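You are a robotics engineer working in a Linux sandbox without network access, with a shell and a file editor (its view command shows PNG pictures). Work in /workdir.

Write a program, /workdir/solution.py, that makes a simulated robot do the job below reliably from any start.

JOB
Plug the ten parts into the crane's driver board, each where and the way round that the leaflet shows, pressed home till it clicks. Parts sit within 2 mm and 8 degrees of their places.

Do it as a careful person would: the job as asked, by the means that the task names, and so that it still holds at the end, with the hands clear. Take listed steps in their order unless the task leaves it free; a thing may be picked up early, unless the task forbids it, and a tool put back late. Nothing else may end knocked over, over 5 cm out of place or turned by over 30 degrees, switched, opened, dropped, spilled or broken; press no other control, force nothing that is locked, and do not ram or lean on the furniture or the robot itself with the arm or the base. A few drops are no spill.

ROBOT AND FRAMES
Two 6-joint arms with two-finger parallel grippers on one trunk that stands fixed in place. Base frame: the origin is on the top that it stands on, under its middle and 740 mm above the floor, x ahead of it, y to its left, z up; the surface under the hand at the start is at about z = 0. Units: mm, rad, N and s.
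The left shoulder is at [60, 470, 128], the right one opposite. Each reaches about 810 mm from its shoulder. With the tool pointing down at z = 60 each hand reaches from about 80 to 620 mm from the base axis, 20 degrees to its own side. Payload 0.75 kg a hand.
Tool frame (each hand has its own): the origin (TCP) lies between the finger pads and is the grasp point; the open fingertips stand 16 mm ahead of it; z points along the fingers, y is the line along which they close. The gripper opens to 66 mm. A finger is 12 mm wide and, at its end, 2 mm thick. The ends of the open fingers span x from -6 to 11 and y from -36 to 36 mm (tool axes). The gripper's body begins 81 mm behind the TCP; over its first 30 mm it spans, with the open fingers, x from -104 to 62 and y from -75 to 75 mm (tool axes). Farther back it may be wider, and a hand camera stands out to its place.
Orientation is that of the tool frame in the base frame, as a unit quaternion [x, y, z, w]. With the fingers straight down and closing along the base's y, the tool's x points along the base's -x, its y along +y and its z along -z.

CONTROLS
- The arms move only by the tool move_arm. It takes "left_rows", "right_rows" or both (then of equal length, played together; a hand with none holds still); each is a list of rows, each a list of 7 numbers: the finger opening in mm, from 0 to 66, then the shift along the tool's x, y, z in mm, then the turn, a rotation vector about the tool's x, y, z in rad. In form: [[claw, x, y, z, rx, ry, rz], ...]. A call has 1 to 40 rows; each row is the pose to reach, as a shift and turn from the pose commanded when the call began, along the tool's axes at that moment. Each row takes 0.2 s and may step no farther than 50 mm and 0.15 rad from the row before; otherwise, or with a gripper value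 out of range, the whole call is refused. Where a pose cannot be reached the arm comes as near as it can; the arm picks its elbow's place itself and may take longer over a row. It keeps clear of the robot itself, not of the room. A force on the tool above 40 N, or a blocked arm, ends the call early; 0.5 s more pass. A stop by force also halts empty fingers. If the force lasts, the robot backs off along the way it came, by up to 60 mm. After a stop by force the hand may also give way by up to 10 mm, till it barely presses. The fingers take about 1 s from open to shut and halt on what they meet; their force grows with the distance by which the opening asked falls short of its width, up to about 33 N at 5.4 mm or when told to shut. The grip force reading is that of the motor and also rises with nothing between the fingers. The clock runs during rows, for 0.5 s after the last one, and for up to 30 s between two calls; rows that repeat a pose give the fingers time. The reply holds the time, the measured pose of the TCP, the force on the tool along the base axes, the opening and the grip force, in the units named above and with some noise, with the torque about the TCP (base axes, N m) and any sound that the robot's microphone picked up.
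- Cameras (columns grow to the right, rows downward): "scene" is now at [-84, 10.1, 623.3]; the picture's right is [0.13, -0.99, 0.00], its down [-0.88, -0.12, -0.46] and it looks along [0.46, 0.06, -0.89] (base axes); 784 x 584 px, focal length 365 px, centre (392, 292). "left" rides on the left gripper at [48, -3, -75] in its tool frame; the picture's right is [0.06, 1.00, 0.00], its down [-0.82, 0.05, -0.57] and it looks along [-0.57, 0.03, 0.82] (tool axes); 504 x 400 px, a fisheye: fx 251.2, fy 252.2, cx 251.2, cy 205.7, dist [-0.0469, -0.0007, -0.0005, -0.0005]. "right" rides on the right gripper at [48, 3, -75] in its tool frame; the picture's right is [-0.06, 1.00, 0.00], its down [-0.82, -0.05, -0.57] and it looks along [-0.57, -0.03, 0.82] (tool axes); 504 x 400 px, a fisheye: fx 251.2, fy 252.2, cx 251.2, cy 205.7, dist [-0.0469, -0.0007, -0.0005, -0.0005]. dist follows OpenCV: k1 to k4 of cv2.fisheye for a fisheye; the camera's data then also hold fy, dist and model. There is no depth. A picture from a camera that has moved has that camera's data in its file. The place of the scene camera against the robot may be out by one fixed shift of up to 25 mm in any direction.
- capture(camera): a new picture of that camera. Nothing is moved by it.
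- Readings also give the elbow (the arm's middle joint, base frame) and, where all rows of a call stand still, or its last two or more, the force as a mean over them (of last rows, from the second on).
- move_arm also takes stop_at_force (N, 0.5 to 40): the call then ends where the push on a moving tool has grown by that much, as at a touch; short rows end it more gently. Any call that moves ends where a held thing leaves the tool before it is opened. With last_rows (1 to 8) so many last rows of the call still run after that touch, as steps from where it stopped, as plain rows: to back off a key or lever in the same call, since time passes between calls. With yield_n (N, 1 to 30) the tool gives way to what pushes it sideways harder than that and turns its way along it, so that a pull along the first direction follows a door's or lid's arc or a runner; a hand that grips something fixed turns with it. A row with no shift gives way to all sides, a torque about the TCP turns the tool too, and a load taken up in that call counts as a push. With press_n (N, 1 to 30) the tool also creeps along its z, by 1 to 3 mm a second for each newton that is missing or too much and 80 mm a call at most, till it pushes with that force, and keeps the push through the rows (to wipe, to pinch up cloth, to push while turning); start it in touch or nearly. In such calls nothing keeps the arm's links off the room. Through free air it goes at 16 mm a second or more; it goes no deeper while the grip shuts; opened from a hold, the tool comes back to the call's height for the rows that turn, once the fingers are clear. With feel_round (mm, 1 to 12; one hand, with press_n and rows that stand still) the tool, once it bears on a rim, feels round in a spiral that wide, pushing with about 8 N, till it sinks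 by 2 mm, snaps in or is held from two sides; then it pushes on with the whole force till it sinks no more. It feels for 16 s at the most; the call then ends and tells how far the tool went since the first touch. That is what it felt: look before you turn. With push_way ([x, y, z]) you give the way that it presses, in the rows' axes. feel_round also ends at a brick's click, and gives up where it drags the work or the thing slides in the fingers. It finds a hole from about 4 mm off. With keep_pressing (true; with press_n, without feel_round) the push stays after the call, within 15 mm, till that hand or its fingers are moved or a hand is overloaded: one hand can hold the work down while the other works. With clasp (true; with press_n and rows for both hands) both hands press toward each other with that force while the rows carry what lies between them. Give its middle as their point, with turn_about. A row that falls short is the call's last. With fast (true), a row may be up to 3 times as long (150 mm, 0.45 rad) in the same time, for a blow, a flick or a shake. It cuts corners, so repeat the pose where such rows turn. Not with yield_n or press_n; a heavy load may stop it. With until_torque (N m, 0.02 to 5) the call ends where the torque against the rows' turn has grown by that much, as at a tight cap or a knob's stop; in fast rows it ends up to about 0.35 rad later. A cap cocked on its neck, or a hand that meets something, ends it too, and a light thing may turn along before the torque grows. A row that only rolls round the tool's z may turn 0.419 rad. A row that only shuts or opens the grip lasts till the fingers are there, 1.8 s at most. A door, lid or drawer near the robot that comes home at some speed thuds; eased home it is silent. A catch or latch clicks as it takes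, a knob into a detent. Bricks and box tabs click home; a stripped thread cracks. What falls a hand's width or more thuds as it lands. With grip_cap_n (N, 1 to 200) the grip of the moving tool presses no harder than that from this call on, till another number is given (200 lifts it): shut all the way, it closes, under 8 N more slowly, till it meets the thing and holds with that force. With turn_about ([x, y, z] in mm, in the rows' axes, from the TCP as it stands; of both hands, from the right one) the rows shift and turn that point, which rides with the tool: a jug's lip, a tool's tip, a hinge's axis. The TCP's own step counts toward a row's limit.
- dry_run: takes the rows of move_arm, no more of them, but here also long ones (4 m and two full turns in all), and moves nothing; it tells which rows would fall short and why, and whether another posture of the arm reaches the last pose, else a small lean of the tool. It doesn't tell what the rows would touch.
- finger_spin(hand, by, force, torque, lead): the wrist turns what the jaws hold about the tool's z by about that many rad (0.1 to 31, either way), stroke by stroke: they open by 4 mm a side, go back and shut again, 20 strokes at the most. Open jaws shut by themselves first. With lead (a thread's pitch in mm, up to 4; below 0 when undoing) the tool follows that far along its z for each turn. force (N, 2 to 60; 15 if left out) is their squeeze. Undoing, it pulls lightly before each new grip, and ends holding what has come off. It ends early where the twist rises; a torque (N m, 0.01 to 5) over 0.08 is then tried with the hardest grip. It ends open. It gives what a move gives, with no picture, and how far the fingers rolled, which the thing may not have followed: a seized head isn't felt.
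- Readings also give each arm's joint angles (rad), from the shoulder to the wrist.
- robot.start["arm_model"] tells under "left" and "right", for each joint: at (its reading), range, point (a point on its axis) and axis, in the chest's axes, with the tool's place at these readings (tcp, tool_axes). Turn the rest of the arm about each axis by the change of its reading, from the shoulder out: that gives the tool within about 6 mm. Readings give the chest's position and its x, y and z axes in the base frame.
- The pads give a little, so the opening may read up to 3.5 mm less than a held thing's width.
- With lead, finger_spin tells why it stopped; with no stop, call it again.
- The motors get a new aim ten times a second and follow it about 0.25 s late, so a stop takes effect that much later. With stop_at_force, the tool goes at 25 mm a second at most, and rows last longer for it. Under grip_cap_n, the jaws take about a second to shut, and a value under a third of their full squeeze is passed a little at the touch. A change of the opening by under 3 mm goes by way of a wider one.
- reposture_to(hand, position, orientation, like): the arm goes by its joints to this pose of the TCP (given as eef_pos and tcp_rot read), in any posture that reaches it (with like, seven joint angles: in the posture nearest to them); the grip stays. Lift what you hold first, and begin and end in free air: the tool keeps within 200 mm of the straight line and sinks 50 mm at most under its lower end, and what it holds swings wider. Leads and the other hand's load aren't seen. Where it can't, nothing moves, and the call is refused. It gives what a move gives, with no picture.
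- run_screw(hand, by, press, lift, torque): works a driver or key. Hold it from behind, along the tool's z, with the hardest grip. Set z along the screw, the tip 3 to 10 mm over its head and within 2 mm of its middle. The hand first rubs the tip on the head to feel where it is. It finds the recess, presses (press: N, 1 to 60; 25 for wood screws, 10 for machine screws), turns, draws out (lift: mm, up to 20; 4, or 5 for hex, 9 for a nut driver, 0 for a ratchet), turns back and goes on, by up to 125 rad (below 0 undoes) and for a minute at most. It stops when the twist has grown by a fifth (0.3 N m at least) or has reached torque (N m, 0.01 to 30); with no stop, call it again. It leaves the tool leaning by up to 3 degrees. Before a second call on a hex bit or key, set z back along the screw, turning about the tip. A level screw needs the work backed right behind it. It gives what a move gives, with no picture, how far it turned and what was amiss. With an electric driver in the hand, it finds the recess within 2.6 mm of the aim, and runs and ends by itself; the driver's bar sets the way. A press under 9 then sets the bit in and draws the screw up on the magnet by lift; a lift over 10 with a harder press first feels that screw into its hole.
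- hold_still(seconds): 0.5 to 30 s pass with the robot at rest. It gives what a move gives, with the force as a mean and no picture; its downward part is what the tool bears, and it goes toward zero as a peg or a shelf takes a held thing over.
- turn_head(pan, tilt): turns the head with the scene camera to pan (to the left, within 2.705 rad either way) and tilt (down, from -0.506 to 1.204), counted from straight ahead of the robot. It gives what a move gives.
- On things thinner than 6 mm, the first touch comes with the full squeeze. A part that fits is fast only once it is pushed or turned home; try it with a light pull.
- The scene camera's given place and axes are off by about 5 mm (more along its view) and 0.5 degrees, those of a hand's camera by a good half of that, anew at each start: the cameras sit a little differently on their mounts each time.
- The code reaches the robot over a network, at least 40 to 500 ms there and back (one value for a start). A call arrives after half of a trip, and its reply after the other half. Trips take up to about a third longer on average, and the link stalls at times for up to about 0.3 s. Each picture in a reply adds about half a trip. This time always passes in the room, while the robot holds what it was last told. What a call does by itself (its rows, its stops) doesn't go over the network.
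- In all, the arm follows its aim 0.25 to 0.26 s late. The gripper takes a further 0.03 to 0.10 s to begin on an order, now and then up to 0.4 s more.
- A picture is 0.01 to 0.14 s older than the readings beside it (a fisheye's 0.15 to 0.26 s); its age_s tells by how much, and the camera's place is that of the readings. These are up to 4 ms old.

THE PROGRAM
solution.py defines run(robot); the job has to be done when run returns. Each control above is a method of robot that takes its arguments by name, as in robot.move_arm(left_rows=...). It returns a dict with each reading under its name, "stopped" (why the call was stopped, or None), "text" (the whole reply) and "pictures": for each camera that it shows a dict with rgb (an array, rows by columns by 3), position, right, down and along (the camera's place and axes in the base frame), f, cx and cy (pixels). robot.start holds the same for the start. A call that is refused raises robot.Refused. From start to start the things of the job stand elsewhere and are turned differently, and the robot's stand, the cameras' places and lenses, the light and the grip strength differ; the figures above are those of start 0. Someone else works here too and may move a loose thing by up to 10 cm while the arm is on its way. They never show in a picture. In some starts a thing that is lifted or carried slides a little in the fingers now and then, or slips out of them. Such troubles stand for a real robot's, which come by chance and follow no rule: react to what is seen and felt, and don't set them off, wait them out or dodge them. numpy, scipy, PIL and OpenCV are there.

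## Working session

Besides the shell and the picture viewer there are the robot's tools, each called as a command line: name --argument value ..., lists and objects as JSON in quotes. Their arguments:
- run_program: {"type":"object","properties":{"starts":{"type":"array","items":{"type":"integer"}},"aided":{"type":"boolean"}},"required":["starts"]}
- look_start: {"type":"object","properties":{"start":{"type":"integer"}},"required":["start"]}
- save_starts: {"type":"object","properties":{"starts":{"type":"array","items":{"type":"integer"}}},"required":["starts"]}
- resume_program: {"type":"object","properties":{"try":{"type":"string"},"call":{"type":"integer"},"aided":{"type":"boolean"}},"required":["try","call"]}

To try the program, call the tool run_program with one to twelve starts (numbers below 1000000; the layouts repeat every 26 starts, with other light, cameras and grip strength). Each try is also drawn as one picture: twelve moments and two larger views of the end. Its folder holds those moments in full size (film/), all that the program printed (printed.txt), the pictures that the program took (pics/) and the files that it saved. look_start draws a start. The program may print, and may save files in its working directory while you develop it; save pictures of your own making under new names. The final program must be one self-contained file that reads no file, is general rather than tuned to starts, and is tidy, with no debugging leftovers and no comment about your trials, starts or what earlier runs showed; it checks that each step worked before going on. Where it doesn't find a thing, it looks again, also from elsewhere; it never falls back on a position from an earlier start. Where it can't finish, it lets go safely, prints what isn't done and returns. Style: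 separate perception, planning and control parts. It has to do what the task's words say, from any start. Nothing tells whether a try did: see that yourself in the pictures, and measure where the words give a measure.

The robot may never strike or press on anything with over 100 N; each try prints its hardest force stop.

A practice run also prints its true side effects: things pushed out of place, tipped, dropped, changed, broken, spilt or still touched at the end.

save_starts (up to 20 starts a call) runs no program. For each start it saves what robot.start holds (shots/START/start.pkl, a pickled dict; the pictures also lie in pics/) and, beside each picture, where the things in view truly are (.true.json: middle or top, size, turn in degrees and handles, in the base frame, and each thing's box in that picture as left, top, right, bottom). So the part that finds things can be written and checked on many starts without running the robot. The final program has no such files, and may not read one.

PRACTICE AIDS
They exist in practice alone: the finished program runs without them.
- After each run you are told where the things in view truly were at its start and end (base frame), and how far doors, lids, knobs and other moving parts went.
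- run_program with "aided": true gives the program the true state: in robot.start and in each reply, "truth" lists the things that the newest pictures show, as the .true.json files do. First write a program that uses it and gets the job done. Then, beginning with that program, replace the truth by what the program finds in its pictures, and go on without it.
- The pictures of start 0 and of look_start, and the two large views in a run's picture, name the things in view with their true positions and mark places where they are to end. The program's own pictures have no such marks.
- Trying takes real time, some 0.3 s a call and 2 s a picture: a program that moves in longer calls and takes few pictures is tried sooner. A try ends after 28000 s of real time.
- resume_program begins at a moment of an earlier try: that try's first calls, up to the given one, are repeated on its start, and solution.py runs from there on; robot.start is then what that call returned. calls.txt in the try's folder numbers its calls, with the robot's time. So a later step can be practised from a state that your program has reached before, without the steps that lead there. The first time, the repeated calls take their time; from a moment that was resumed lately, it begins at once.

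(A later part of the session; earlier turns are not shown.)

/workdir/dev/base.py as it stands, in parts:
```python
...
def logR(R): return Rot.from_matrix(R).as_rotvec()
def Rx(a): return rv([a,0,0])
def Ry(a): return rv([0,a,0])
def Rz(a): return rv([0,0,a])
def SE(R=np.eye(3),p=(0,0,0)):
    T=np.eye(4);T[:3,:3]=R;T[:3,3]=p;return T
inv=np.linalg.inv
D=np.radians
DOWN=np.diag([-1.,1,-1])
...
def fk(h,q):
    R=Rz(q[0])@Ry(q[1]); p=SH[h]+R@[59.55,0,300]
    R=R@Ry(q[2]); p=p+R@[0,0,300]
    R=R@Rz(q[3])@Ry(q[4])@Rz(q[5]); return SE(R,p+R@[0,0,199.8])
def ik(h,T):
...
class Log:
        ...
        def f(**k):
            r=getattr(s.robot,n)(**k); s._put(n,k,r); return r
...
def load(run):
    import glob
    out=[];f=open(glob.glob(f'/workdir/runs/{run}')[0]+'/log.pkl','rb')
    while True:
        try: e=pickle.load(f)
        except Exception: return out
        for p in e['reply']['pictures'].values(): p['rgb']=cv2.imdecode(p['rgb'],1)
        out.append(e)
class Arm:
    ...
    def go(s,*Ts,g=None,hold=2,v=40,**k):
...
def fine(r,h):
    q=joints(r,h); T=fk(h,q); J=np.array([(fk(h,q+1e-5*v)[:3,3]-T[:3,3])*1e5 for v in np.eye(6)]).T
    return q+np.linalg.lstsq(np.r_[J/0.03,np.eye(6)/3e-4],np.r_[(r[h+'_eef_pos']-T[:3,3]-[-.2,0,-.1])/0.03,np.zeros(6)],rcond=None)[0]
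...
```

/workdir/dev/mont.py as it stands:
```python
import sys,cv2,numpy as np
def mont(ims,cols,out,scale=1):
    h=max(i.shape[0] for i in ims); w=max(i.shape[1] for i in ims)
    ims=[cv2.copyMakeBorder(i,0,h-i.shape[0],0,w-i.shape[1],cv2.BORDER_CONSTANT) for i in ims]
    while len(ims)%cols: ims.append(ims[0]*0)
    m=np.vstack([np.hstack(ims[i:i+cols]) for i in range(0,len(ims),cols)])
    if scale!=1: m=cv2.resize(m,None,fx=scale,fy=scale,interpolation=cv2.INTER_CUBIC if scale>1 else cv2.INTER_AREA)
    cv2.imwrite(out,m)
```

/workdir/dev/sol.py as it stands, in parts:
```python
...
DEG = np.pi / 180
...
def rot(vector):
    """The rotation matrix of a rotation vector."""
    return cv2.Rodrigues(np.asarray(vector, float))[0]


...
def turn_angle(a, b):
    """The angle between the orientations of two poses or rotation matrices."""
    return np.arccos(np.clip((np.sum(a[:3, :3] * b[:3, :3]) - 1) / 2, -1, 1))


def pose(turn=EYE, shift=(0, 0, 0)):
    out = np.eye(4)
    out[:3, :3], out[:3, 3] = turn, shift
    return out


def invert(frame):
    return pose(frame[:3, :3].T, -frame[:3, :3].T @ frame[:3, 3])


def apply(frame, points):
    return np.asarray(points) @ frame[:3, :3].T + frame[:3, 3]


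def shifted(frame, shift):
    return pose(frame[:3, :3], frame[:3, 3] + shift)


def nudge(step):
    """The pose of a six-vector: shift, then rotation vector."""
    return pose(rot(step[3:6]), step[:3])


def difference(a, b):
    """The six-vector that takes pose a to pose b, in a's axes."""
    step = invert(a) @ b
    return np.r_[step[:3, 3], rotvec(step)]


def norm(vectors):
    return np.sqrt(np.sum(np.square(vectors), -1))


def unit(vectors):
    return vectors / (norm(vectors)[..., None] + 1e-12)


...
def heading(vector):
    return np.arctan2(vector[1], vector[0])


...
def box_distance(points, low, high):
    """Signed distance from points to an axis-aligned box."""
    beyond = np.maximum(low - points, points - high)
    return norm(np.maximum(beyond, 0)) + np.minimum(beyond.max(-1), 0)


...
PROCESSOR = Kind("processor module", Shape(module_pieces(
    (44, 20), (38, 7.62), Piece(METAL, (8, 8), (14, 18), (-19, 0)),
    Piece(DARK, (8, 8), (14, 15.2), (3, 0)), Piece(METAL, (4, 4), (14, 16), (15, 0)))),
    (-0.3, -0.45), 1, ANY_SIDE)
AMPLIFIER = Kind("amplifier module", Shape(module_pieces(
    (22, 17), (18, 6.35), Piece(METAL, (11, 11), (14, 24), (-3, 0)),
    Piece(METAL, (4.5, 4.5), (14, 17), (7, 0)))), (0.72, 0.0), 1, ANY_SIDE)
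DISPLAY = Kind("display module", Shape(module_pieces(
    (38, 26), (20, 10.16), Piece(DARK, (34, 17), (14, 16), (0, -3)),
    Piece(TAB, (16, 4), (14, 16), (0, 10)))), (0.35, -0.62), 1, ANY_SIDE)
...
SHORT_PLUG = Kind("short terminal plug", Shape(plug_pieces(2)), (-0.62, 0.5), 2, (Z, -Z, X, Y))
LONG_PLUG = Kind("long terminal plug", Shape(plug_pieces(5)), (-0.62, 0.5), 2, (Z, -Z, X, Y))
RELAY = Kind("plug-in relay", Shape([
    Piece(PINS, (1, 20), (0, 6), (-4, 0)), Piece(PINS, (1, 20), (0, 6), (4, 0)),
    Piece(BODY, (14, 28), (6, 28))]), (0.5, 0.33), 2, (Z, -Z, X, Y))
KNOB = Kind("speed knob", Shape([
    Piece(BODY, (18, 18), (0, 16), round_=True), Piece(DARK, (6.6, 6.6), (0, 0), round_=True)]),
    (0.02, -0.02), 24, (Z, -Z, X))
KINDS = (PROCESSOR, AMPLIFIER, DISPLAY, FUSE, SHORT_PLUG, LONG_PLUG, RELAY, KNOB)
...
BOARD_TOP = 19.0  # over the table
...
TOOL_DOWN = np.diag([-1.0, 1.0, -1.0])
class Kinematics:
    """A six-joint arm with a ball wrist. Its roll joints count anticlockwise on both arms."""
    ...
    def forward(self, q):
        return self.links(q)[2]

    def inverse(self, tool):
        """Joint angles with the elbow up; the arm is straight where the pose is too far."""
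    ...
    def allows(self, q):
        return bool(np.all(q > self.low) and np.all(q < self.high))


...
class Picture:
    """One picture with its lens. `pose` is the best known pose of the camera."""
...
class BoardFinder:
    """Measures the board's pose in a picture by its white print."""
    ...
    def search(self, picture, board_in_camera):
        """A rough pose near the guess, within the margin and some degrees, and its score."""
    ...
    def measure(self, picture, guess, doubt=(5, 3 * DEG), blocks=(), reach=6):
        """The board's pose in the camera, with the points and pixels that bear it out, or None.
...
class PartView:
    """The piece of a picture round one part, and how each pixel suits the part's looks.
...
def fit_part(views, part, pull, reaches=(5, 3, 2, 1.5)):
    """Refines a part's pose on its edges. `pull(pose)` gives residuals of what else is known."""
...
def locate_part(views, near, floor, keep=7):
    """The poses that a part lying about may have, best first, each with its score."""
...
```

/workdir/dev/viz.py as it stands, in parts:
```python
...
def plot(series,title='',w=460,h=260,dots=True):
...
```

View /tmp/a.png

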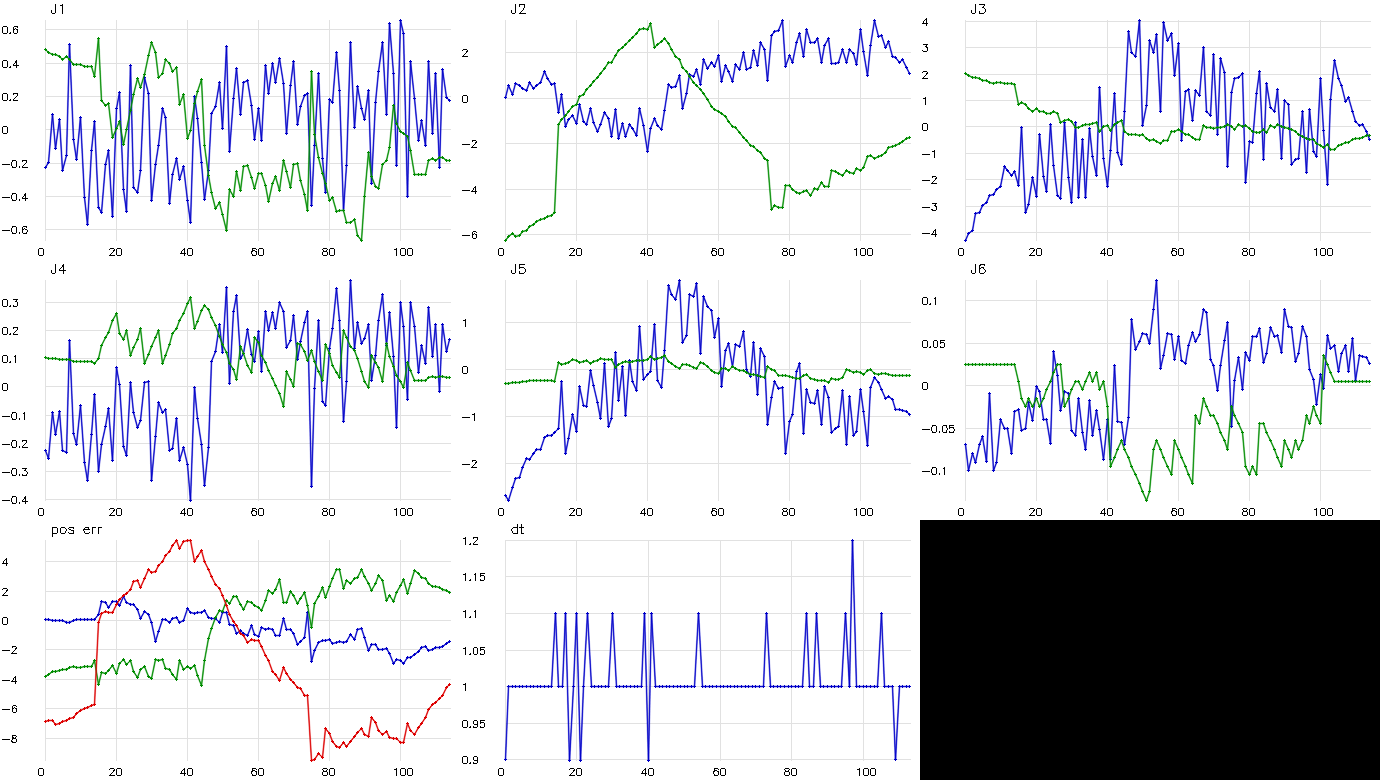

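```bash
cd /workdir && cat > solution.py <<'E'
import sys; sys.path.insert(0,'/workdir/dev')
from base import *
def tool(p,yaw=0,pitch=0,roll=0): return SE(Rz(D(yaw))@Ry(-D(pitch))@Rx(D(roll))@DOWN,p)
def run(robot):
    st=int(os.getcwd().split('start')[-1]); robot=Log(robot)
    L=Arm(robot,'left'); T0=tool([340,200,100],-90); L.go(T0,g=20); q0=ik('left',T0); rng=np.random.default_rng(st)
    def send(qs,tag,**k):
        rows=[]
        for q in qs:
            T=fk('left',q); M=inv(L.T)@T; rows.append([float(x) for x in (L.g,*M[:3,3],*logR(M[:3,:3]))])
        robot.note=dict(q=qs[-1],tag=tag); L.T=T; return robot.move_arm(left_rows=rows,**k)
    band=np.array([9,-24,16,9,12,12])*1e-3
    if st==1:
        q=q0.copy()
        for j in range(6):
            for s in [4]*12+[-4]*(12+6*(j in(1,2)))+[4]*(6*(j in(1,2))):
                q=q+np.eye(6)[j]*s*1e-3; send([q],'ramp')
    if st==2:
        for n,a in ((6,1.7),(12,1.6)):
          for i in range(12):
            q=q0+rng.normal(0,.006,6)
            send([q]+[q+band*(-1)**(k//2)*(0.6+(a-.6)*(1-k//2*2/n)) for k in range(n)]+[q],f'dither{n}')
    if st==3:
        for n in (1,3,6):
          for i in range(12):
            q=q0+rng.normal(0,.004,6); sg=np.sign(band)
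            send([q]+[q-band-sg*.015]*2+[q]+[q+band-sg*.012*(1-(k+1)/n) for k in range(n)],f'oneway{n}')
            send([q],f'centre{n}')
E
```

```text
(no output)
```

run_program --starts '[1,2,3]' --aided true

```text
start 1: the program ran to its end; ended at 173 s after 169 calls; force stops 0; side effects: none; picture: runs/008_start1/film.png
truly, at the start (base frame, mm): processor module middle [166.0, -77.0, 9.0], turned -85.0 degrees; amplifier module middle [442.0, -111.0, 12.0], turned 64.0 degrees; amplifier module middle [388.0, -128.0, 18.0], turned 5.0 degrees; display module middle [174.0, 4.0, 8.0], turned 77.0 degrees; plug-in relay middle [258.0, -207.0, 14.0], turned 162.0 degrees; plug-in relay middle [434.0, 56.0, 14.0], turned 33.0 degrees; flat fuse middle [390.0, 32.0, 9.0], turned 100.0 degrees; short terminal plug middle [266.0, 26.0, 17.0], turned -25.0 degrees; long terminal plug middle [403.0, -188.0, 11.0], turned 135.0 degrees; speed knob middle [323.0, 40.0, 14.0], turned 176.0 degrees; blue club t-shirt middle [255.0, -315.0, 31.0], its own corners (two of the hem, then the upper outer ends) [[251.0, -311.0, 31.0], [257.0, -329.0, 1.0], [276.0, -258.0, 1.0], [311.0, -409.0, 1.0]], the middle of its top edge [324.0, -319.0, 2.0], 19% lying open; socketed circuit board middle [310.0, 225.0, 17.0], turned -90.0 degrees; antistatic parts board middle [310.0, -35.0, 6.0], turned -90.0 degrees; leaflet middle [572.0, 136.0, 133.0], turned -91.0 degrees
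truly, at the end (base frame, mm): processor module middle [166.0, -77.0, 9.0], turned -85.0 degrees; amplifier module middle [442.0, -111.0, 12.0], turned 64.0 degrees; amplifier module middle [388.0, -128.0, 18.0], turned 5.0 degrees; display module middle [174.0, 4.0, 8.0], turned 77.0 degrees; plug-in relay middle [258.0, -207.0, 14.0], turned 162.0 degrees; plug-in relay middle [434.0, 56.0, 14.0], turned 33.0 degrees; flat fuse middle [390.0, 32.0, 9.0], turned 100.0 degrees; short terminal plug middle [266.0, 26.0, 17.0], turned -25.0 degrees; long terminal plug middle [403.0, -188.0, 11.0], turned 135.0 degrees; speed knob middle [323.0, 40.0, 14.0], turned 176.0 degrees; socketed circuit board middle [310.0, 225.0, 17.0], turned -90.0 degrees; leaflet middle [572.0, 136.0, 133.0], turned -91.0 degrees; blue club t-shirt middle [255.0, -315.0, 31.0], its own corners (two of the hem, then the upper outer ends) [[251.0, -311.0, 31.0], [257.0, -329.0, 1.0], [276.0, -258.0, 1.0], [311.0, -409.0, 1.0]], the middle of its top edge [324.0, -319.0, 2.0], 19% lying open; antistatic parts board middle [310.0, -35.0, 6.0], turned -90.0 degrees

start 2: the program ran to its end; ended at 73 s after 25 calls; force stops 0; side effects: none; picture: runs/008_start2/film.png
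truly, at the start (base frame, mm): processor module middle [405.0, -48.0, 15.0], turned 14.0 degrees; amplifier module middle [194.0, 35.0, 12.0], turned -147.0 degrees; amplifier module middle [220.0, -165.0, 12.0], turned -168.0 degrees; display module middle [126.0, -93.0, 8.0], turned -142.0 degrees; plug-in relay middle [265.0, -189.0, 20.0], turned 33.0 degrees; plug-in relay middle [393.0, -143.0, 20.0], turned -89.0 degrees; flat fuse middle [242.0, -31.0, 6.0], turned -165.0 degrees; short terminal plug middle [412.0, -237.0, 11.0], turned 16.0 degrees; long terminal plug middle [310.0, 20.0, 17.0], turned -151.0 degrees; speed knob middle [306.0, -30.0, 14.0], turned 79.0 degrees; socketed circuit board middle [360.0, 175.0, 17.0], turned -90.0 degrees; leaflet middle [605.0, 100.0, 133.0], turned -94.0 degrees; antistatic parts board middle [360.0, -85.0, 6.0], turned -90.0 degrees; blue club t-shirt middle [305.0, -365.0, 31.0], its own corners (two of the hem, then the upper outer ends) [[301.0, -361.0, 31.0], [307.0, -379.0, 1.0], [326.0, -308.0, 1.0], [361.0, -459.0, 1.0]], the middle of its top edge [374.0, -369.0, 2.0], 19% lying open
truly, at the end (base frame, mm): processor module middle [405.0, -48.0, 15.0], turned 14.0 degrees; amplifier module middle [194.0, 35.0, 12.0], turned -147.0 degrees; amplifier module middle [220.0, -165.0, 12.0], turned -168.0 degrees; display module middle [126.0, -93.0, 8.0], turned -142.0 degrees; plug-in relay middle [265.0, -189.0, 20.0], turned 33.0 degrees; plug-in relay middle [393.0, -143.0, 20.0], turned -89.0 degrees; flat fuse middle [242.0, -31.0, 6.0], turned -165.0 degrees; short terminal plug middle [412.0, -237.0, 11.0], turned 16.0 degrees; long terminal plug middle [310.0, 20.0, 17.0], turned -151.0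 degrees; speed knob middle [306.0, -30.0, 14.0], turned 79.0 degrees; socketed circuit board middle [360.0, 175.0, 17.0], turned -90.0 degrees; leaflet middle [605.0, 100.0, 133.0], turned -94.0 degrees; antistatic parts board middle [360.0, -85.0, 6.0], turned -90.0 degrees; blue club t-shirt middle [305.0, -365.0, 31.0], its own corners (two of the hem, then the upper outer ends) [[301.0, -361.0, 31.0], [307.0, -379.0, 1.0], [326.0, -308.0, 1.0], [361.0, -459.0, 1.0]], the middle of its top edge [374.0, -369.0, 2.0], 19% lying open

start 3: the program ran to its end; ended at 106 s after 73 calls; force stops 0; side effects: none; picture: runs/008_start3/film.png
truly, at the start (base frame, mm): processor module middle [184.0, -63.0, 9.0], turned 47.0 degrees; amplifier module middle [250.0, -281.0, 11.0], turned -92.0 degrees; amplifier module middle [478.0, -50.0, 12.0], turned -92.0 degrees; display module middle [194.0, -138.0, 8.0], turned -33.0 degrees; plug-in relay middle [327.0, -93.0, 20.0], turned 160.0 degrees; plug-in relay middle [396.0, -1.0, 16.0], turned 176.0 degrees; flat fuse middle [254.0, -14.0, 7.0], turned -158.0 degrees; short terminal plug middle [452.0, -269.0, 7.0], turned -102.0 degrees; long terminal plug middle [387.0, -156.0, 17.0], turned 171.0 degrees; speed knob middle [479.0, -127.0, 11.0], turned -179.0 degrees; antistatic parts board middle [360.0, -135.0, 6.0], turned -90.0 degrees; socketed circuit board middle [360.0, 125.0, 17.0], turned -90.0 degrees; blue club t-shirt middle [305.0, -415.0, 31.0], its own corners (two of the hem, then the upper outer ends) [[301.0, -411.0, 31.0], [307.0, -429.0, 1.0], [326.0, -358.0, 1.0], [361.0, -509.0, 1.0]], the middle of its top edge [374.0, -419.0, 2.0], 19% lying open; leaflet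 middle [622.0, 88.0, 133.0], turned -87.0 degrees
truly, at the end (base frame, mm): processor module middle [184.0, -63.0, 9.0], turned 47.0 degrees; amplifier module middle [250.0, -281.0, 11.0], turned -92.0 degrees; amplifier module middle [478.0, -50.0, 12.0], turned -92.0 degrees; display module middle [194.0, -138.0, 8.0], turned -33.0 degrees; plug-in relay middle [327.0, -93.0, 20.0], turned 160.0 degrees; plug-in relay middle [396.0, -1.0, 16.0], turned 176.0 degrees; flat fuse middle [254.0, -14.0, 7.0], turned -158.0 degrees; short terminal plug middle [452.0, -269.0, 7.0], turned -102.0 degrees; long terminal plug middle [387.0, -156.0, 17.0], turned 171.0 degrees; speed knob middle [479.0, -127.0, 11.0], turned -179.0 degrees; socketed circuit board middle [360.0, 125.0, 17.0], turned -90.0 degrees; antistatic parts board middle [360.0, -135.0, 6.0], turned -90.0 degrees; blue club t-shirt middle [305.0, -415.0, 31.0], its own corners (two of the hem, then the upper outer ends) [[301.0, -411.0, 31.0], [307.0, -429.0, 1.0], [326.0, -358.0, 1.0], [361.0, -509.0, 1.0]], the middle of its top edge [374.0, -419.0, 2.0], 19% lying open; leaflet middle [622.0, 88.0, 133.0], turned -87.0 degrees
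```

```bash
cd /workdir && cat > /tmp/t.py <<'E'
from base import *
from viz import *
ims=[]
for st in (1,2,3):
  L=[e for e in load(f'008_start{st}') if e['note'] and 'q' in e['note']]
  C=np.array([e['note']['q'] for e in L]); Q=np.array([fine(e['reply'],'left') for e in L]); P=np.array([e['reply']['left_eef_pos'] for e in L])
  E=np.array([ (P[i]-fk('left',C[i])[:3,3]) for i in range(len(L))]); tags=np.array([e['note']['tag'] for e in L])
  if st==1: ims=[plot([(C[:,j]-C[0,j])*1e3,(Q[:,j]-C[0,j])*1e3],f'J{j+1}') for j in range(6)]
  else:
    for t in sorted(set(tags)): print(t,((C-Q)[tags==t]*1e3).mean(0).round(1),((C-Q)[tags==t]*1e3).std(0).round(1),E[tags==t].std(0))
    for pre in {t[:6] for t in tags}: ims.append(plot(list(((C-Q)[[t[:6]==pre for t in tags]]*1e3).T),pre))
mont(ims,3,'/tmp/a.png')
E
./py /tmp/t.py
```

```text
dither12 [ 0.6 -5.6  3.9  3.4  3.1  0.4] [1.7 2.  2.7 1.9 3.5 2.3] [0.8  0.6  0.95]
dither6 [-2.   0.6 -7.5 -0.7 -3.2 -4.9] [2.  3.1 3.  1.9 2.2 2.9] [0.93 0.67 0.65]
centre1 [-2.9  5.2 -8.3 -2.3 -1.6 -5.6] [1.5 2.3 2.6 2.3 2.7 2.8] [0.7  0.6  0.74]
centre3 [ -2.4   5.2 -10.2  -4.2  -0.9  -4. ] [1.4 1.6 2.1 1.4 2.6 2.7] [0.5  0.38 0.35]
centre6 [ -3.6   5.  -10.8  -2.2   0.6  -4.8] [1.4 1.9 3.  2.  3.7 2.5] [0.47 0.31 0.64]
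oneway1 [  0.9 -20.    6.9   4.5   6.2  -0.4] [2.5 2.2 3.3 1.6 3.6 3.3] [0.62 0.88 0.65]
oneway3 [  0.7 -19.5   5.6   3.8   5.7  -1.8] [2.1 1.5 1.9 2.5 2.5 3.3] [0.5  0.47 0.17]
oneway6 [  1.  -19.4   4.7   3.5   6.9  -1.3] [1.5 2.  2.2 2.4 3.1 2.5] [0.4  0.29 0.54]
```

View /tmp/a.png

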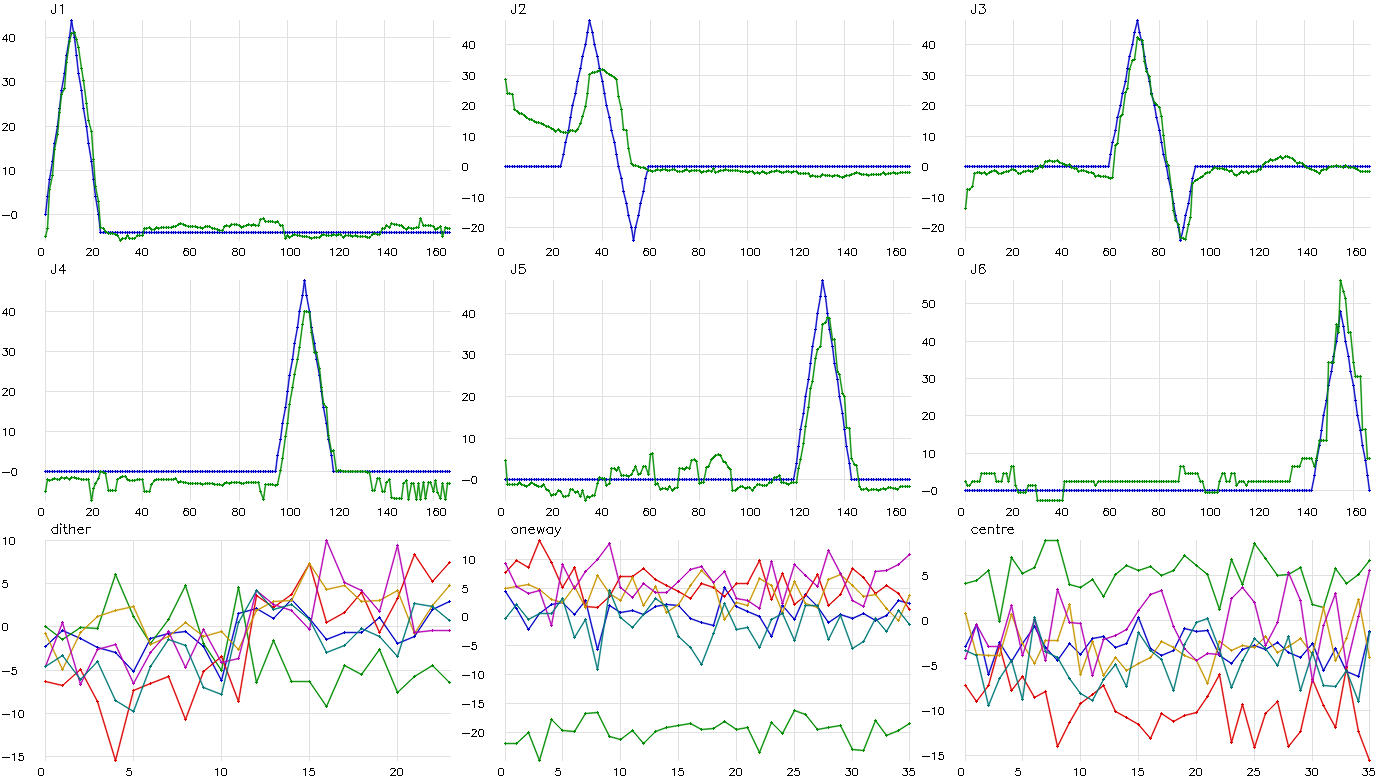

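```bash
cd /workdir
cat >> src/11_board_model.py <<'E'


@dataclass(eq=False)
class Socket:
    """A place on the board. The socket is a block of that size, with its mouth on top."""
    label: str
    kind: Kind
    at: tuple
    size: tuple
    mouth: float = 7.0
    depth: float = 6.0

    def seat(self, lift=0.0):
        """The pose on the board of a part that is home, or so far above."""
        return pose(shift=(*self.at, self.mouth - self.depth + lift))

    def block(self):
        half = np.divide(self.size, 2)
        return pose(shift=(*self.at, 0)), np.r_[-half, 0], np.r_[half, self.mouth]


SOCKETS = (  # in the leaflet's order
    Socket("CPU", PROCESSOR, (-60, -28), (42.4, 20.4)),
    Socket("SLEW", AMPLIFIER, (-12, -28), (22, 18)),
    Socket("HOIST", AMPLIFIER, (22, -28), (22, 18)),
    Socket("display", DISPLAY, (66, 0), (24.4, 25.6)),
    Socket("FUSE", FUSE, (-42, 42), (20, 7.5)),
    Socket("5 V", SHORT_PLUG, (-76, 42), (14.2, 14.2)),
    Socket("SERVOS", LONG_PLUG, (68, 44), (29.4, 14.2)),
    Socket("K1", RELAY, (-6, 36), (13.2, 24.4)),
    Socket("K2", RELAY, (26, 36), (13.2, 24.4)),
    Socket("SPEED", KNOB, (68, -42), (6, 6), 16.5, 9.5))
E
cat > src/13_hand_model.py <<'E'


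# ---- The hand (in the tool's frame) ----------------------------------------------------

FINGER_TIP = np.array([3.0, 0.0, 15.8])  # midway between the ends of the fingers
FINGER_CUTS = np.array([  # z; least and most x; inner and outer y, beyond half the opening
    (-81, -36, 30, 7.5, 30), (-55, -30, 29, 7, 29.5), (-42, -24.3, 21, 5.8, 27),
    (-30, -19.7, 18.3, 4.6, 22), (15.8, -2.2, 8.2, 0, 1.5)])
HAND_BLOCKS = (((36, -12, -95), (62, 12, -68)), ((-40, -75, -115), (40, 75, -81)),
               ((-104, -35, -130), (-40, 35, -83)), ((-50, -45, -235), (50, 45, -115)))
WIDE_OPEN = 66.0


def finger_sections(opening, levels):
    """The corners of both fingers' sections at those z (2 x levels x 4 x 3)."""
    back, front, inner, outer = (np.interp(levels, FINGER_CUTS[:, 0], cut) for cut in FINGER_CUTS.T[1:])
    one = np.array([(x, y + opening / 2, levels) for x in (back, front) for y in (inner, outer)])
    return one.transpose(2, 0, 1) * np.reshape([(1, 1, 1), (1, -1, 1)], (2, 1, 1, 3))


def box_surface(low, high, spacing):
    grid = np.array(list(itertools.product(*(
        np.linspace(a, b, int(np.ceil((b - a) / spacing)) + 1) for a, b in zip(low, high)))))
    return grid[box_distance(grid, np.array(low), np.array(high)) > -1e-6]


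HAND_BODY = np.concatenate([box_surface(low, high, 22) for low, high in HAND_BLOCKS])


def hand_points(opening):
    """Points on the hand's surface, and the room that each should be left."""
    corners = finger_sections(opening, FINGER_TIP[2] - np.r_[0:24:4, 24:96:9])
    fingers = np.concatenate([corners, (corners[:, :, :2] + corners[:, :, 2:]) / 2], 2).reshape(-1, 3)
    points = np.concatenate([fingers, HAND_BODY])
    return points, np.interp(norm(points - FINGER_TIP), (20, 110, 200), (0.5, 7, 15))
E
cat > src/23_calibration.py <<'E'


# ---- Calibration -----------------------------------------------------------------------

class Calibration:
    """The true poses of a hand and its camera, from readings that are a little off.

    The errors are the six joint zeros, the seat of the arm, the mount of the camera, and where
    on the table the board was taken to lie. They are fitted to views of the board.
    """

    def __init__(self, kinematics, read_mount):
        self.kinematics, self.read_mount = kinematics, read_mount
        self.reset(np.eye(4), False)

    def reset(self, board, board_is_known):
        seat, lie = ((8, 8, 2.5, 0.008, 0.008, 0.01), (0.01, 0.01, 1e-5)) if board_is_known else (
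            (5, 5, 2.5, 0.008, 0.008, 0.006), (15, 15, 0.03))
        self.doubt = np.r_[[0.008] * 3, [0.04] * 3, seat, 4, 4, 7, [0.018] * 3, lie]
        self.first_board, self.views = board, []
        self._take(np.zeros(len(self.doubt)))

    def _take(self, errors):
        """Adopts errors, given as multiples of their doubts."""
        self.errors = errors
        self.zeros, seat, mount, lie = np.split(errors * self.doubt, [6, 12, 18])
        shoulder = pose(shift=self.kinematics.shoulder)
        self.seat = shoulder @ nudge(seat) @ invert(shoulder)
        self.mount = self.read_mount @ nudge(mount)
        self.board = self.first_board @ pose(rot(Z * lie[2]), (*lie[:2], 0))

    def tool(self, q):
        return self.seat @ self.kinematics.forward(q + self.zeros)

    def joints(self, tool):
        return self.kinematics.inverse(invert(self.seat) @ tool) - self.zeros

    def joints_of(self, picture):
        return self.kinematics.inverse(picture.read_pose @ invert(self.read_mount))

    def _rates(self, function):
        """A function of the errors, and how it changes with them."""
        errors, changed = self.errors, []
        for step in np.eye(len(errors)):
            self._take(errors + 1e-3 * step)
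            changed.append(function())
        self._take(errors)
        value = function()
        return value, np.moveaxis(changed - value, 0, -1) * 1e3

    def _misses(self):
        return np.concatenate([
            picture.pixels(apply(invert(self.tool(q) @ self.mount) @ self.board, points)) - pixels
            for q, picture, points, pixels in self.views]).ravel()

    def add_view(self, picture, points, pixels):
        """Fits the errors anew with a view of these board points. Gives the misfit in pixels."""
        self.views.append((self.joints_of(picture), picture, points, pixels))
        for _ in range(3):
            miss, rates = self._rates(self._misses)
            self._take(self.errors - np.linalg.lstsq(
                np.r_[rates * 2, np.eye(len(self.errors))], np.r_[miss * 2, self.errors], rcond=None)[0])
        return np.sqrt(np.mean(self._misses() ** 2))

    def most_telling(self, postures, count):
        """The indices of those postures whose views together tell most about the errors."""
        def seen():
            return [invert(self.tool(q) @ self.mount) @ self.board for q in postures]
        before = seen()
        rates = self._rates(lambda: np.array([difference(a, b) for a, b in zip(before, seen())]))[1]
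        blur = np.array([norm(frame[:3, 3]) / 200 for frame in before]) ** 2
        rates /= blur[:, None, None] * np.repeat([0.3, 0.003], 3)[:, None]
        gains, known, chosen = rates.transpose(0, 2, 1) @ rates, np.eye(len(self.errors)), []
        for _ in range(min(count, len(postures))):
            chosen.append(np.argmax(np.linalg.slogdet(known + gains)[1]))
            known, gains[chosen[-1]] = known + gains[chosen[-1]], 0
        return chosen


def finger_mask(picture, mount, opening):
    """Where the own fingers are in a picture from the hand."""
    mask = np.zeros(picture.rgb.shape[:2], np.uint8)
    for finger in picture.pixels(apply(invert(mount), finger_sections(opening, np.linspace(15.8, -81, 14)))):
        for near, far in zip(finger, finger[1:]):
            cv2.fillConvexPoly(mask, cv2.convexHull(np.rint(np.r_[near, far]).astype(np.int32)), 1)
    return cv2.dilate(mask, np.ones((3, 3), np.uint8))
E
cat > /tmp/t.py <<'E'
import json,glob,numpy as np
for s in range(26):
    T=json.load(open(glob.glob(f'/workdir/shots/{s}/pics/*scene.true.json')[0])); T=T if isinstance(T,list) else list(T.values())[0]
    print(s,[(t['name'].split()[0][:4],t['tilt']) for t in T if t.get('size',[99])[0]<50 and np.hypot(t['centre'][0]-60,t['centre'][1]-470)<575 and t['centre'][0]>150 and t['tilt']<5])
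E
./py /tmp/t.py | sed 's/, 0)//g; s/[(\x27]//g'
```

```text
Traceback (most recent call last):
  File "/tmp/t.py", line 4, in <module>
    print(s,[(t['name'].split()[0][:4],t['tilt']) for t in T if t.get('size',[99])[0]<50 and np.hypot(t['centre'][0]-60,t['centre'][1]-470)<575 and t['centre'][0]>150 and t['tilt']<5])
                                                           ^
TypeError: 'float' object is not iterable
```

```bash
cd /workdir && cat >> dev/base.py <<'E'
def truth(s):
    import json,glob
    T=json.load(open(glob.glob(f'/workdir/shots/{s%26}/pics/*scene.true.json')[0]))
    return [v for v in T.values() if isinstance(v,list) and v and isinstance(v[0],dict)][0]
E
cat > /tmp/t.py <<'E'
from base import *
for s in range(26):
    print(s,*[t['name'].split()[0][:4] for t in truth(s) if t.get('size',[99])[0]<50 and np.hypot(t['centre'][0]-60,t['centre'][1]-470)<575 and t['centre'][0]>150 and (t['tilt']<5 or 'fuse' in t['name'])],end=' | ')
E
./py /tmp/t.py
```

```text
0 proc plug shor spee | 1 proc disp plug flat shor spee | 2 ampl flat long spee | 3 proc flat | 4 disp plug plug shor | 5 ampl shor | 6 proc shor long spee | 7 plug flat shor long spee | 8 proc ampl plug plug spee | 9 long | 10 proc ampl flat shor | 11 ampl disp flat | 12 proc ampl disp plug flat shor long | 13 flat shor long spee | 14 proc ampl disp shor spee | 15 proc disp plug plug | 16 ampl ampl spee | 17 ampl flat long | 18 proc plug shor | 19 | 20 proc ampl ampl disp | 21 | 22 proc disp flat shor spee | 23 disp long spee | 24 long | 25 ampl ampl flat | 
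```

```bash
cd /workdir && cat > src/30_room.py <<'E'


# ======================================================================================
# Planning
# ======================================================================================

class Room:
    """The table and the boxes (pose, low corner, high corner) that a hand has to keep off."""

    def __init__(self, blocks):
        frames, lows, highs = map(np.array, zip(*blocks))
        self.axes, self.halves = frames[:, :3, :3], (highs - lows) / 2
        self.middles = frames[:, :3, 3] + np.einsum("nij,nj->ni", self.axes, (lows + highs) / 2)

    def _distances(self, points, which):
        local = (points[None] - self.middles[which, None]) @ self.axes[which]
        return box_distance(local, -self.halves[which, None], self.halves[which, None])

    def gaps(self, points, horizon=30.0):
        """How far each point is from anything, up to the horizon."""
        middle = points.mean(0)
        near = self._distances(middle[None], np.s_[:])[:, 0] < norm(points - middle).max() + horizon
        return np.minimum(self._distances(points, near).min(0, initial=horizon), points[:, 2])

    def clearance(self, tool, hand):
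        """By how much the hand has more room than it needs. `hand` comes from hand_points()."""
        points, needs = hand
        return np.min(self.gaps(apply(tool, points)) - needs)


def facing(yaw, pitch=0.0, roll=0.0):
    """The hand's orientation: down, leant forward by pitch and sideways by roll, turned by yaw."""
    return rot(Z * yaw) @ rot(-Y * pitch) @ rot(X * roll) @ TOOL_DOWN


def viewing(turn, mount, target, distance, ahead=-0.1):
    """The tool's pose from which its camera sees the target, well clear of the fingers."""
    return pose(turn, target - turn @ (mount[:3, 3] + distance * unit(np.array([ahead, 0, 1]))))
E
cat > src/40_arm.py <<'E'


# ======================================================================================
# Control
# ======================================================================================

class Arm:
    """One arm with its gripper and camera. Poses are true ones, by way of the calibration."""

    LAG = np.array([2, 18, 6, 4, 6, 2]) * 1e-3  # how far friction holds each joint behind its aim
    ROW_SHIFT, ROW_TURN, ROWS = 46.0, 0.145, 40

    def __init__(self, robot, side):
        self.robot, self.side = robot, side
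        self.kinematics = Kinematics(robot.start, side)
        self._read(robot.start)
        self.aim, self.opening = self.q, WIDE_OPEN
        camera = Picture(robot.start["pictures"][side]).read_pose
        self.calibration = Calibration(self.kinematics, invert(self.kinematics.forward(self.q)) @ camera)

    def _read(self, reply):
        turn = Rotation.from_quat(reply[f"{self.side}_tcp_rot"]).as_matrix()
        self.q = self.kinematics.inverse(pose(turn, reply[f"{self.side}_eef_pos"]))
        self.width = reply[f"{self.side}_grip_width"]
        self.force = np.array(reply[f"{self.side}_ft_force"])
        self.reply = reply

    @property
    def tool(self):
        return self.calibration.tool(self.q)

    @property
    def mount(self):
        return self.calibration.mount

    def joints(self, tool):
        """The joint angles for a pose of the tool, or None if it is out of reach."""
        q = self.calibration.joints(tool)
        return q if self.kinematics.allows(q) else None

    def look(self):
        picture = Picture(self.robot.capture(camera=self.side)["pictures"][self.side])
        picture.pose = self.calibration.tool(self.calibration.joints_of(picture)) @ self.mount
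        picture.hidden = finger_mask(picture, self.mount, self.width)
        return picture

    def _rows(self, aims):
        origin = self.kinematics.forward(self.aim)
        return [[float(self.opening), *difference(origin, self.kinematics.forward(q)).tolist()] for q in aims]

    def _steps(self, aims, pace=1.0):
        """The aims with as many between them as keeps each row within its limits."""
        steps = [self.aim]
        for goal in aims:
            count, longest = 1, np.inf
            while longest > 1:
                between = np.linspace(steps[-1], goal, count + 1)
                tools = [self.kinematics.forward(q) for q in between]
                longest = max(max(norm((a - b)[:3, 3]) / self.ROW_SHIFT, turn_angle(a, b) / self.ROW_TURN)
                              for a, b in zip(tools, tools[1:])) / pace
                count = int(np.ceil(count * longest))
            steps += list(between[1:])
        return steps[1:]

    def play(self, aims, pace=1.0, rest=0, **options):
        """Sends the joints' aims along a path. False if a force stopped the arm."""
        steps = self._steps([*aims, *[aims[-1]] * rest], pace)
        for first in range(0, len(steps), self.ROWS):
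            some = steps[first:first + self.ROWS]
            self._read(self.robot.move_arm(**{f"{self.side}_rows": self._rows(some)}, **options))
            if self.reply["stopped"]:
                self.aim = self.q
                return False
            self.aim = some[-1]
        return True

    def lead(self, goal):
        """The aim that brings the joints from where they stick to the goal."""
        way, slack = np.clip((goal - self.q) / 0.002, -1, 1), self.aim - self.q
        needed = np.sign(way) * np.maximum(np.sign(way) * slack, self.LAG)
        return goal + slack + np.abs(way) * (needed - slack)

    def settle(self, tool, within=0.7, tries=4, pace=0.3):
        """Moves to a pose nearby, correcting until the tool is there."""
        goal = self.calibration.joints(tool)
        for _ in range(tries):
            if norm((self.tool - tool)[:3, 3]) < within and turn_angle(self.tool, tool) < 1.5 * DEG * within:
                return True
            if not self.play([self.lead(goal)], pace):
                return False
        return norm((self.tool - tool)[:3, 3]) < 2 * within

    def grip(self, opening, rest=0):
        self.opening = np.clip(opening, 0, WIDE_OPEN)
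        return self.play([self.aim], rest=rest)
E
cat > dev/exp.py <<'E'
import sys; sys.path.insert(0,'/workdir/dev')
import base,pickle,os,time,copy
from sol import *
KN={k.name:k for k in KINDS}
bf=BoardFinder()
def extra(r): return ' '.join(l for l in r['text'].split('\n') if not l.startswith(('left_','right_','time','chest','head','left joints','right joints')))
def save(robot,name,*arms,**state):
    rs=[a.robot for a in arms]
    for a in arms: a.robot=None; a.calibration.views=[]; a.reply={k:v for k,v in a.reply.items() if k!='pictures'}
    pickle.dump((arms,state),open(f'state_{robot.n-1}.pkl','wb')); print('saved',name,robot.n-1)
    for a,r in zip(arms,rs): a.robot=r
def restore(robot,f):
    arms,state=pickle.load(open('/workdir/runs/'+f,'rb'))
    for a in arms: a.robot=robot
    robot.n=int(f.split('_')[-1][:-4])+1
    return arms,state
def calibrate(a,B,room,known=False,n=8):
    cal=a.calibration; cal.reset(B,known); rng=np.random.default_rng(0); Q=[]; hand=hand_points(66)
    while len(Q)<120:
        T=viewing(facing(rng.uniform(-3.14,3.14),rng.uniform(-.6,1.),rng.uniform(-.7,.7)),a.mount,B[:3,3],rng.uniform(170,290),rng.uniform(-.35,-.15)); q=a.joints(T)
        if q is not None and .6<unit((T@a.mount-B)[:3,3])[2]<.95 and room.clearance(T,hand)>14.9 and apply(T,hand[0])[:,2].min()>75: Q.append(q)
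    Q=[Q[i] for i in cal.most_telling(Q,n)]
    while Q:
        q=Q.pop(int(np.argmin([np.abs(q-a.q).max() for q in Q]))); a.play([q],rest=2); p=a.look()
        g,s=bf.search(p,invert(p.pose)@cal.board); r=bf.measure(p,g)
        if r and len(r[1])>8: d=difference(cal.board,p.pose@r[0]); print(len(r[1]),norm(d[:3]).round(1),cal.add_view(p,r[1],r[2]).round(2),end=' | ')
    print(); return cal.board
def via(a,T,h=95,rest=2):
    P=[]; t=a.tool
    for x in (t,T):
        if x[2,3]<h: P.append(a.calibration.joints(shifted(x,Z*(h-x[2,3]))))
    return a.play(P+[a.calibration.joints(T)],rest=rest)
E
cat > solution.py <<'E'
import sys; sys.path.insert(0,'/workdir/dev')
from exp import *
GR={PROCESSOR:(Y,20,7.5),AMPLIFIER:(Y,17,7.5),DISPLAY:(Y,26,7.5),SHORT_PLUG:(Y,14,11),LONG_PLUG:(Y,14,11),RELAY:(X,14,16),KNOB:(Y,19,6)}
def run(robot):
    robot=base.Log(robot); TR=robot.start['truth']; L,R=Arm(robot,'left'),Arm(robot,'right')
    R.play([R.joints(pose(facing(.7),[280,-350,200]))])
    B=pose(rot(-Z*np.pi/2),[*[t for t in TR if 'socketed' in t['name']][0]['centre'][:2],BOARD_TOP])
    room=Room([(pose(rot(Y*.6),[B[0,3]+140,150,0]),np.array([0,-300,0]),np.array([50,300,330])),(np.eye(4),np.array([-60,-60,0]),np.array([60,60,700]))])
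    B=calibrate(L,B,room); save(robot,'cal',L,R,B=B); done=set()
    for t in TR:
        k=KN.get(t['name']); c=np.array(t['centre'])
        if k not in GR or k in done or np.hypot(c[0]-60,c[1]-470)>575 or c[0]<150 or t['tilt']>5: continue
        done.add(k); fl=6*(t['foot_top_z'][0]>3); S=[s for s in SOCKETS if s.kind is k][0]; rad=heading(c-L.kinematics.shoulder); V=[]
        robot.note=dict(tag='look',k=k.name); L.opening=66
        for dy in (-.6,.6):
            via(L,viewing(facing(rad+dy,25*DEG),L.mount,c,140),h=60); p=L.look(); V.append(PartView(p,p.pose,k,c,8))
        P=locate_part(V,c,fl)[0][1]; ax,w,tz=GR[k]
        Gs=[pose(np.c_[np.cross(s*ax,-Z),s*ax,-Z],Z*tz)@pose(shift=-FINGER_TIP) for s in (1,-1)]
        G=min(Gs,key=lambda G:max(abs(L.calibration.joints(F@G)[5]) for F in (P,B@S.seat())))
        L.opening=w+14; via(L,shifted(P@G,Z*25),h=60,rest=0); L.settle(shifted(P@G,Z*12),1); L.settle(P@G,.8)
        held0=invert(L.tool)@P
        print(k.name,(apply(P,k.shape.centre)-c),'grasp err',difference(P@G,L.tool)[:3]); L.grip(0,1); print(' width',L.width,L.reply['left_gripper_force'])
        L.play([L.calibration.joints(shifted(P@G,Z*65))],.5,rest=2); robot.note=dict(tag='held',k=k.name,held=held0,mount=L.mount,w=L.width); p=L.look()
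        v=PartView(p,L.mount,k,apply(held0,k.shape.centre),8); held=fit_part([v],held0,lambda x:difference(held0,x)/[3,3,1,.03,.03,.1]); d=difference(held0,held); print(' held',d[:3],d[3:]/DEG)
        via(L,B@S.seat(S.depth+25)@invert(held)); robot.note=dict(tag='hover',k=k.name,held=held,mount=L.mount,w=L.width); p=L.look()
        blk=[s.block() for s in SOCKETS]+[(invert(B)@L.tool@held,k.shape.low,k.shape.high)]
        r=bf.measure(p,invert(p.pose)@B,(1,.3*DEG),blk,3); B2=p.pose@r[0] if r else B; print(' board',r and len(r[1]),(B2@S.seat()-B@S.seat())[:3,3])
        def err(): d=difference(B2@S.seat(),L.tool@held); return np.r_[d[:3],d[3:]/DEG].round(1)
        at=lambda z:B2@S.seat(z)@invert(held)
        L.settle(at(S.depth+8),1); L.settle(at(S.depth+3),.4,8); save(robot,k.name,L,R,B=B2,held=held,S=S.label)
        q0=L.calibration.joints(at(S.depth+1)); off=L.lead(q0)-q0
        for z in S.depth-np.array([1,4,7,10,13,16,19,22]):
            ok=L.play([L.calibration.joints(at(z))+off]); print('  ',z,err(),L.force[2],extra(L.reply))
            if not ok or 'click' in L.reply['text']: break
        robot.note=dict(tag='pressed',k=k.name,held=held,mount=L.mount,w=L.width,B=B2,tool=L.tool); L.look()
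        L.play([L.q]); L.grip(w+8,1); L.play([L.calibration.joints(at(60))],.5,rest=1); robot.note=dict(tag='after',k=k.name,B=B2,tool=L.tool,mount=L.mount,w=L.width); L.look()
E
./py -c "import exp"
```

```text
(no output)
```

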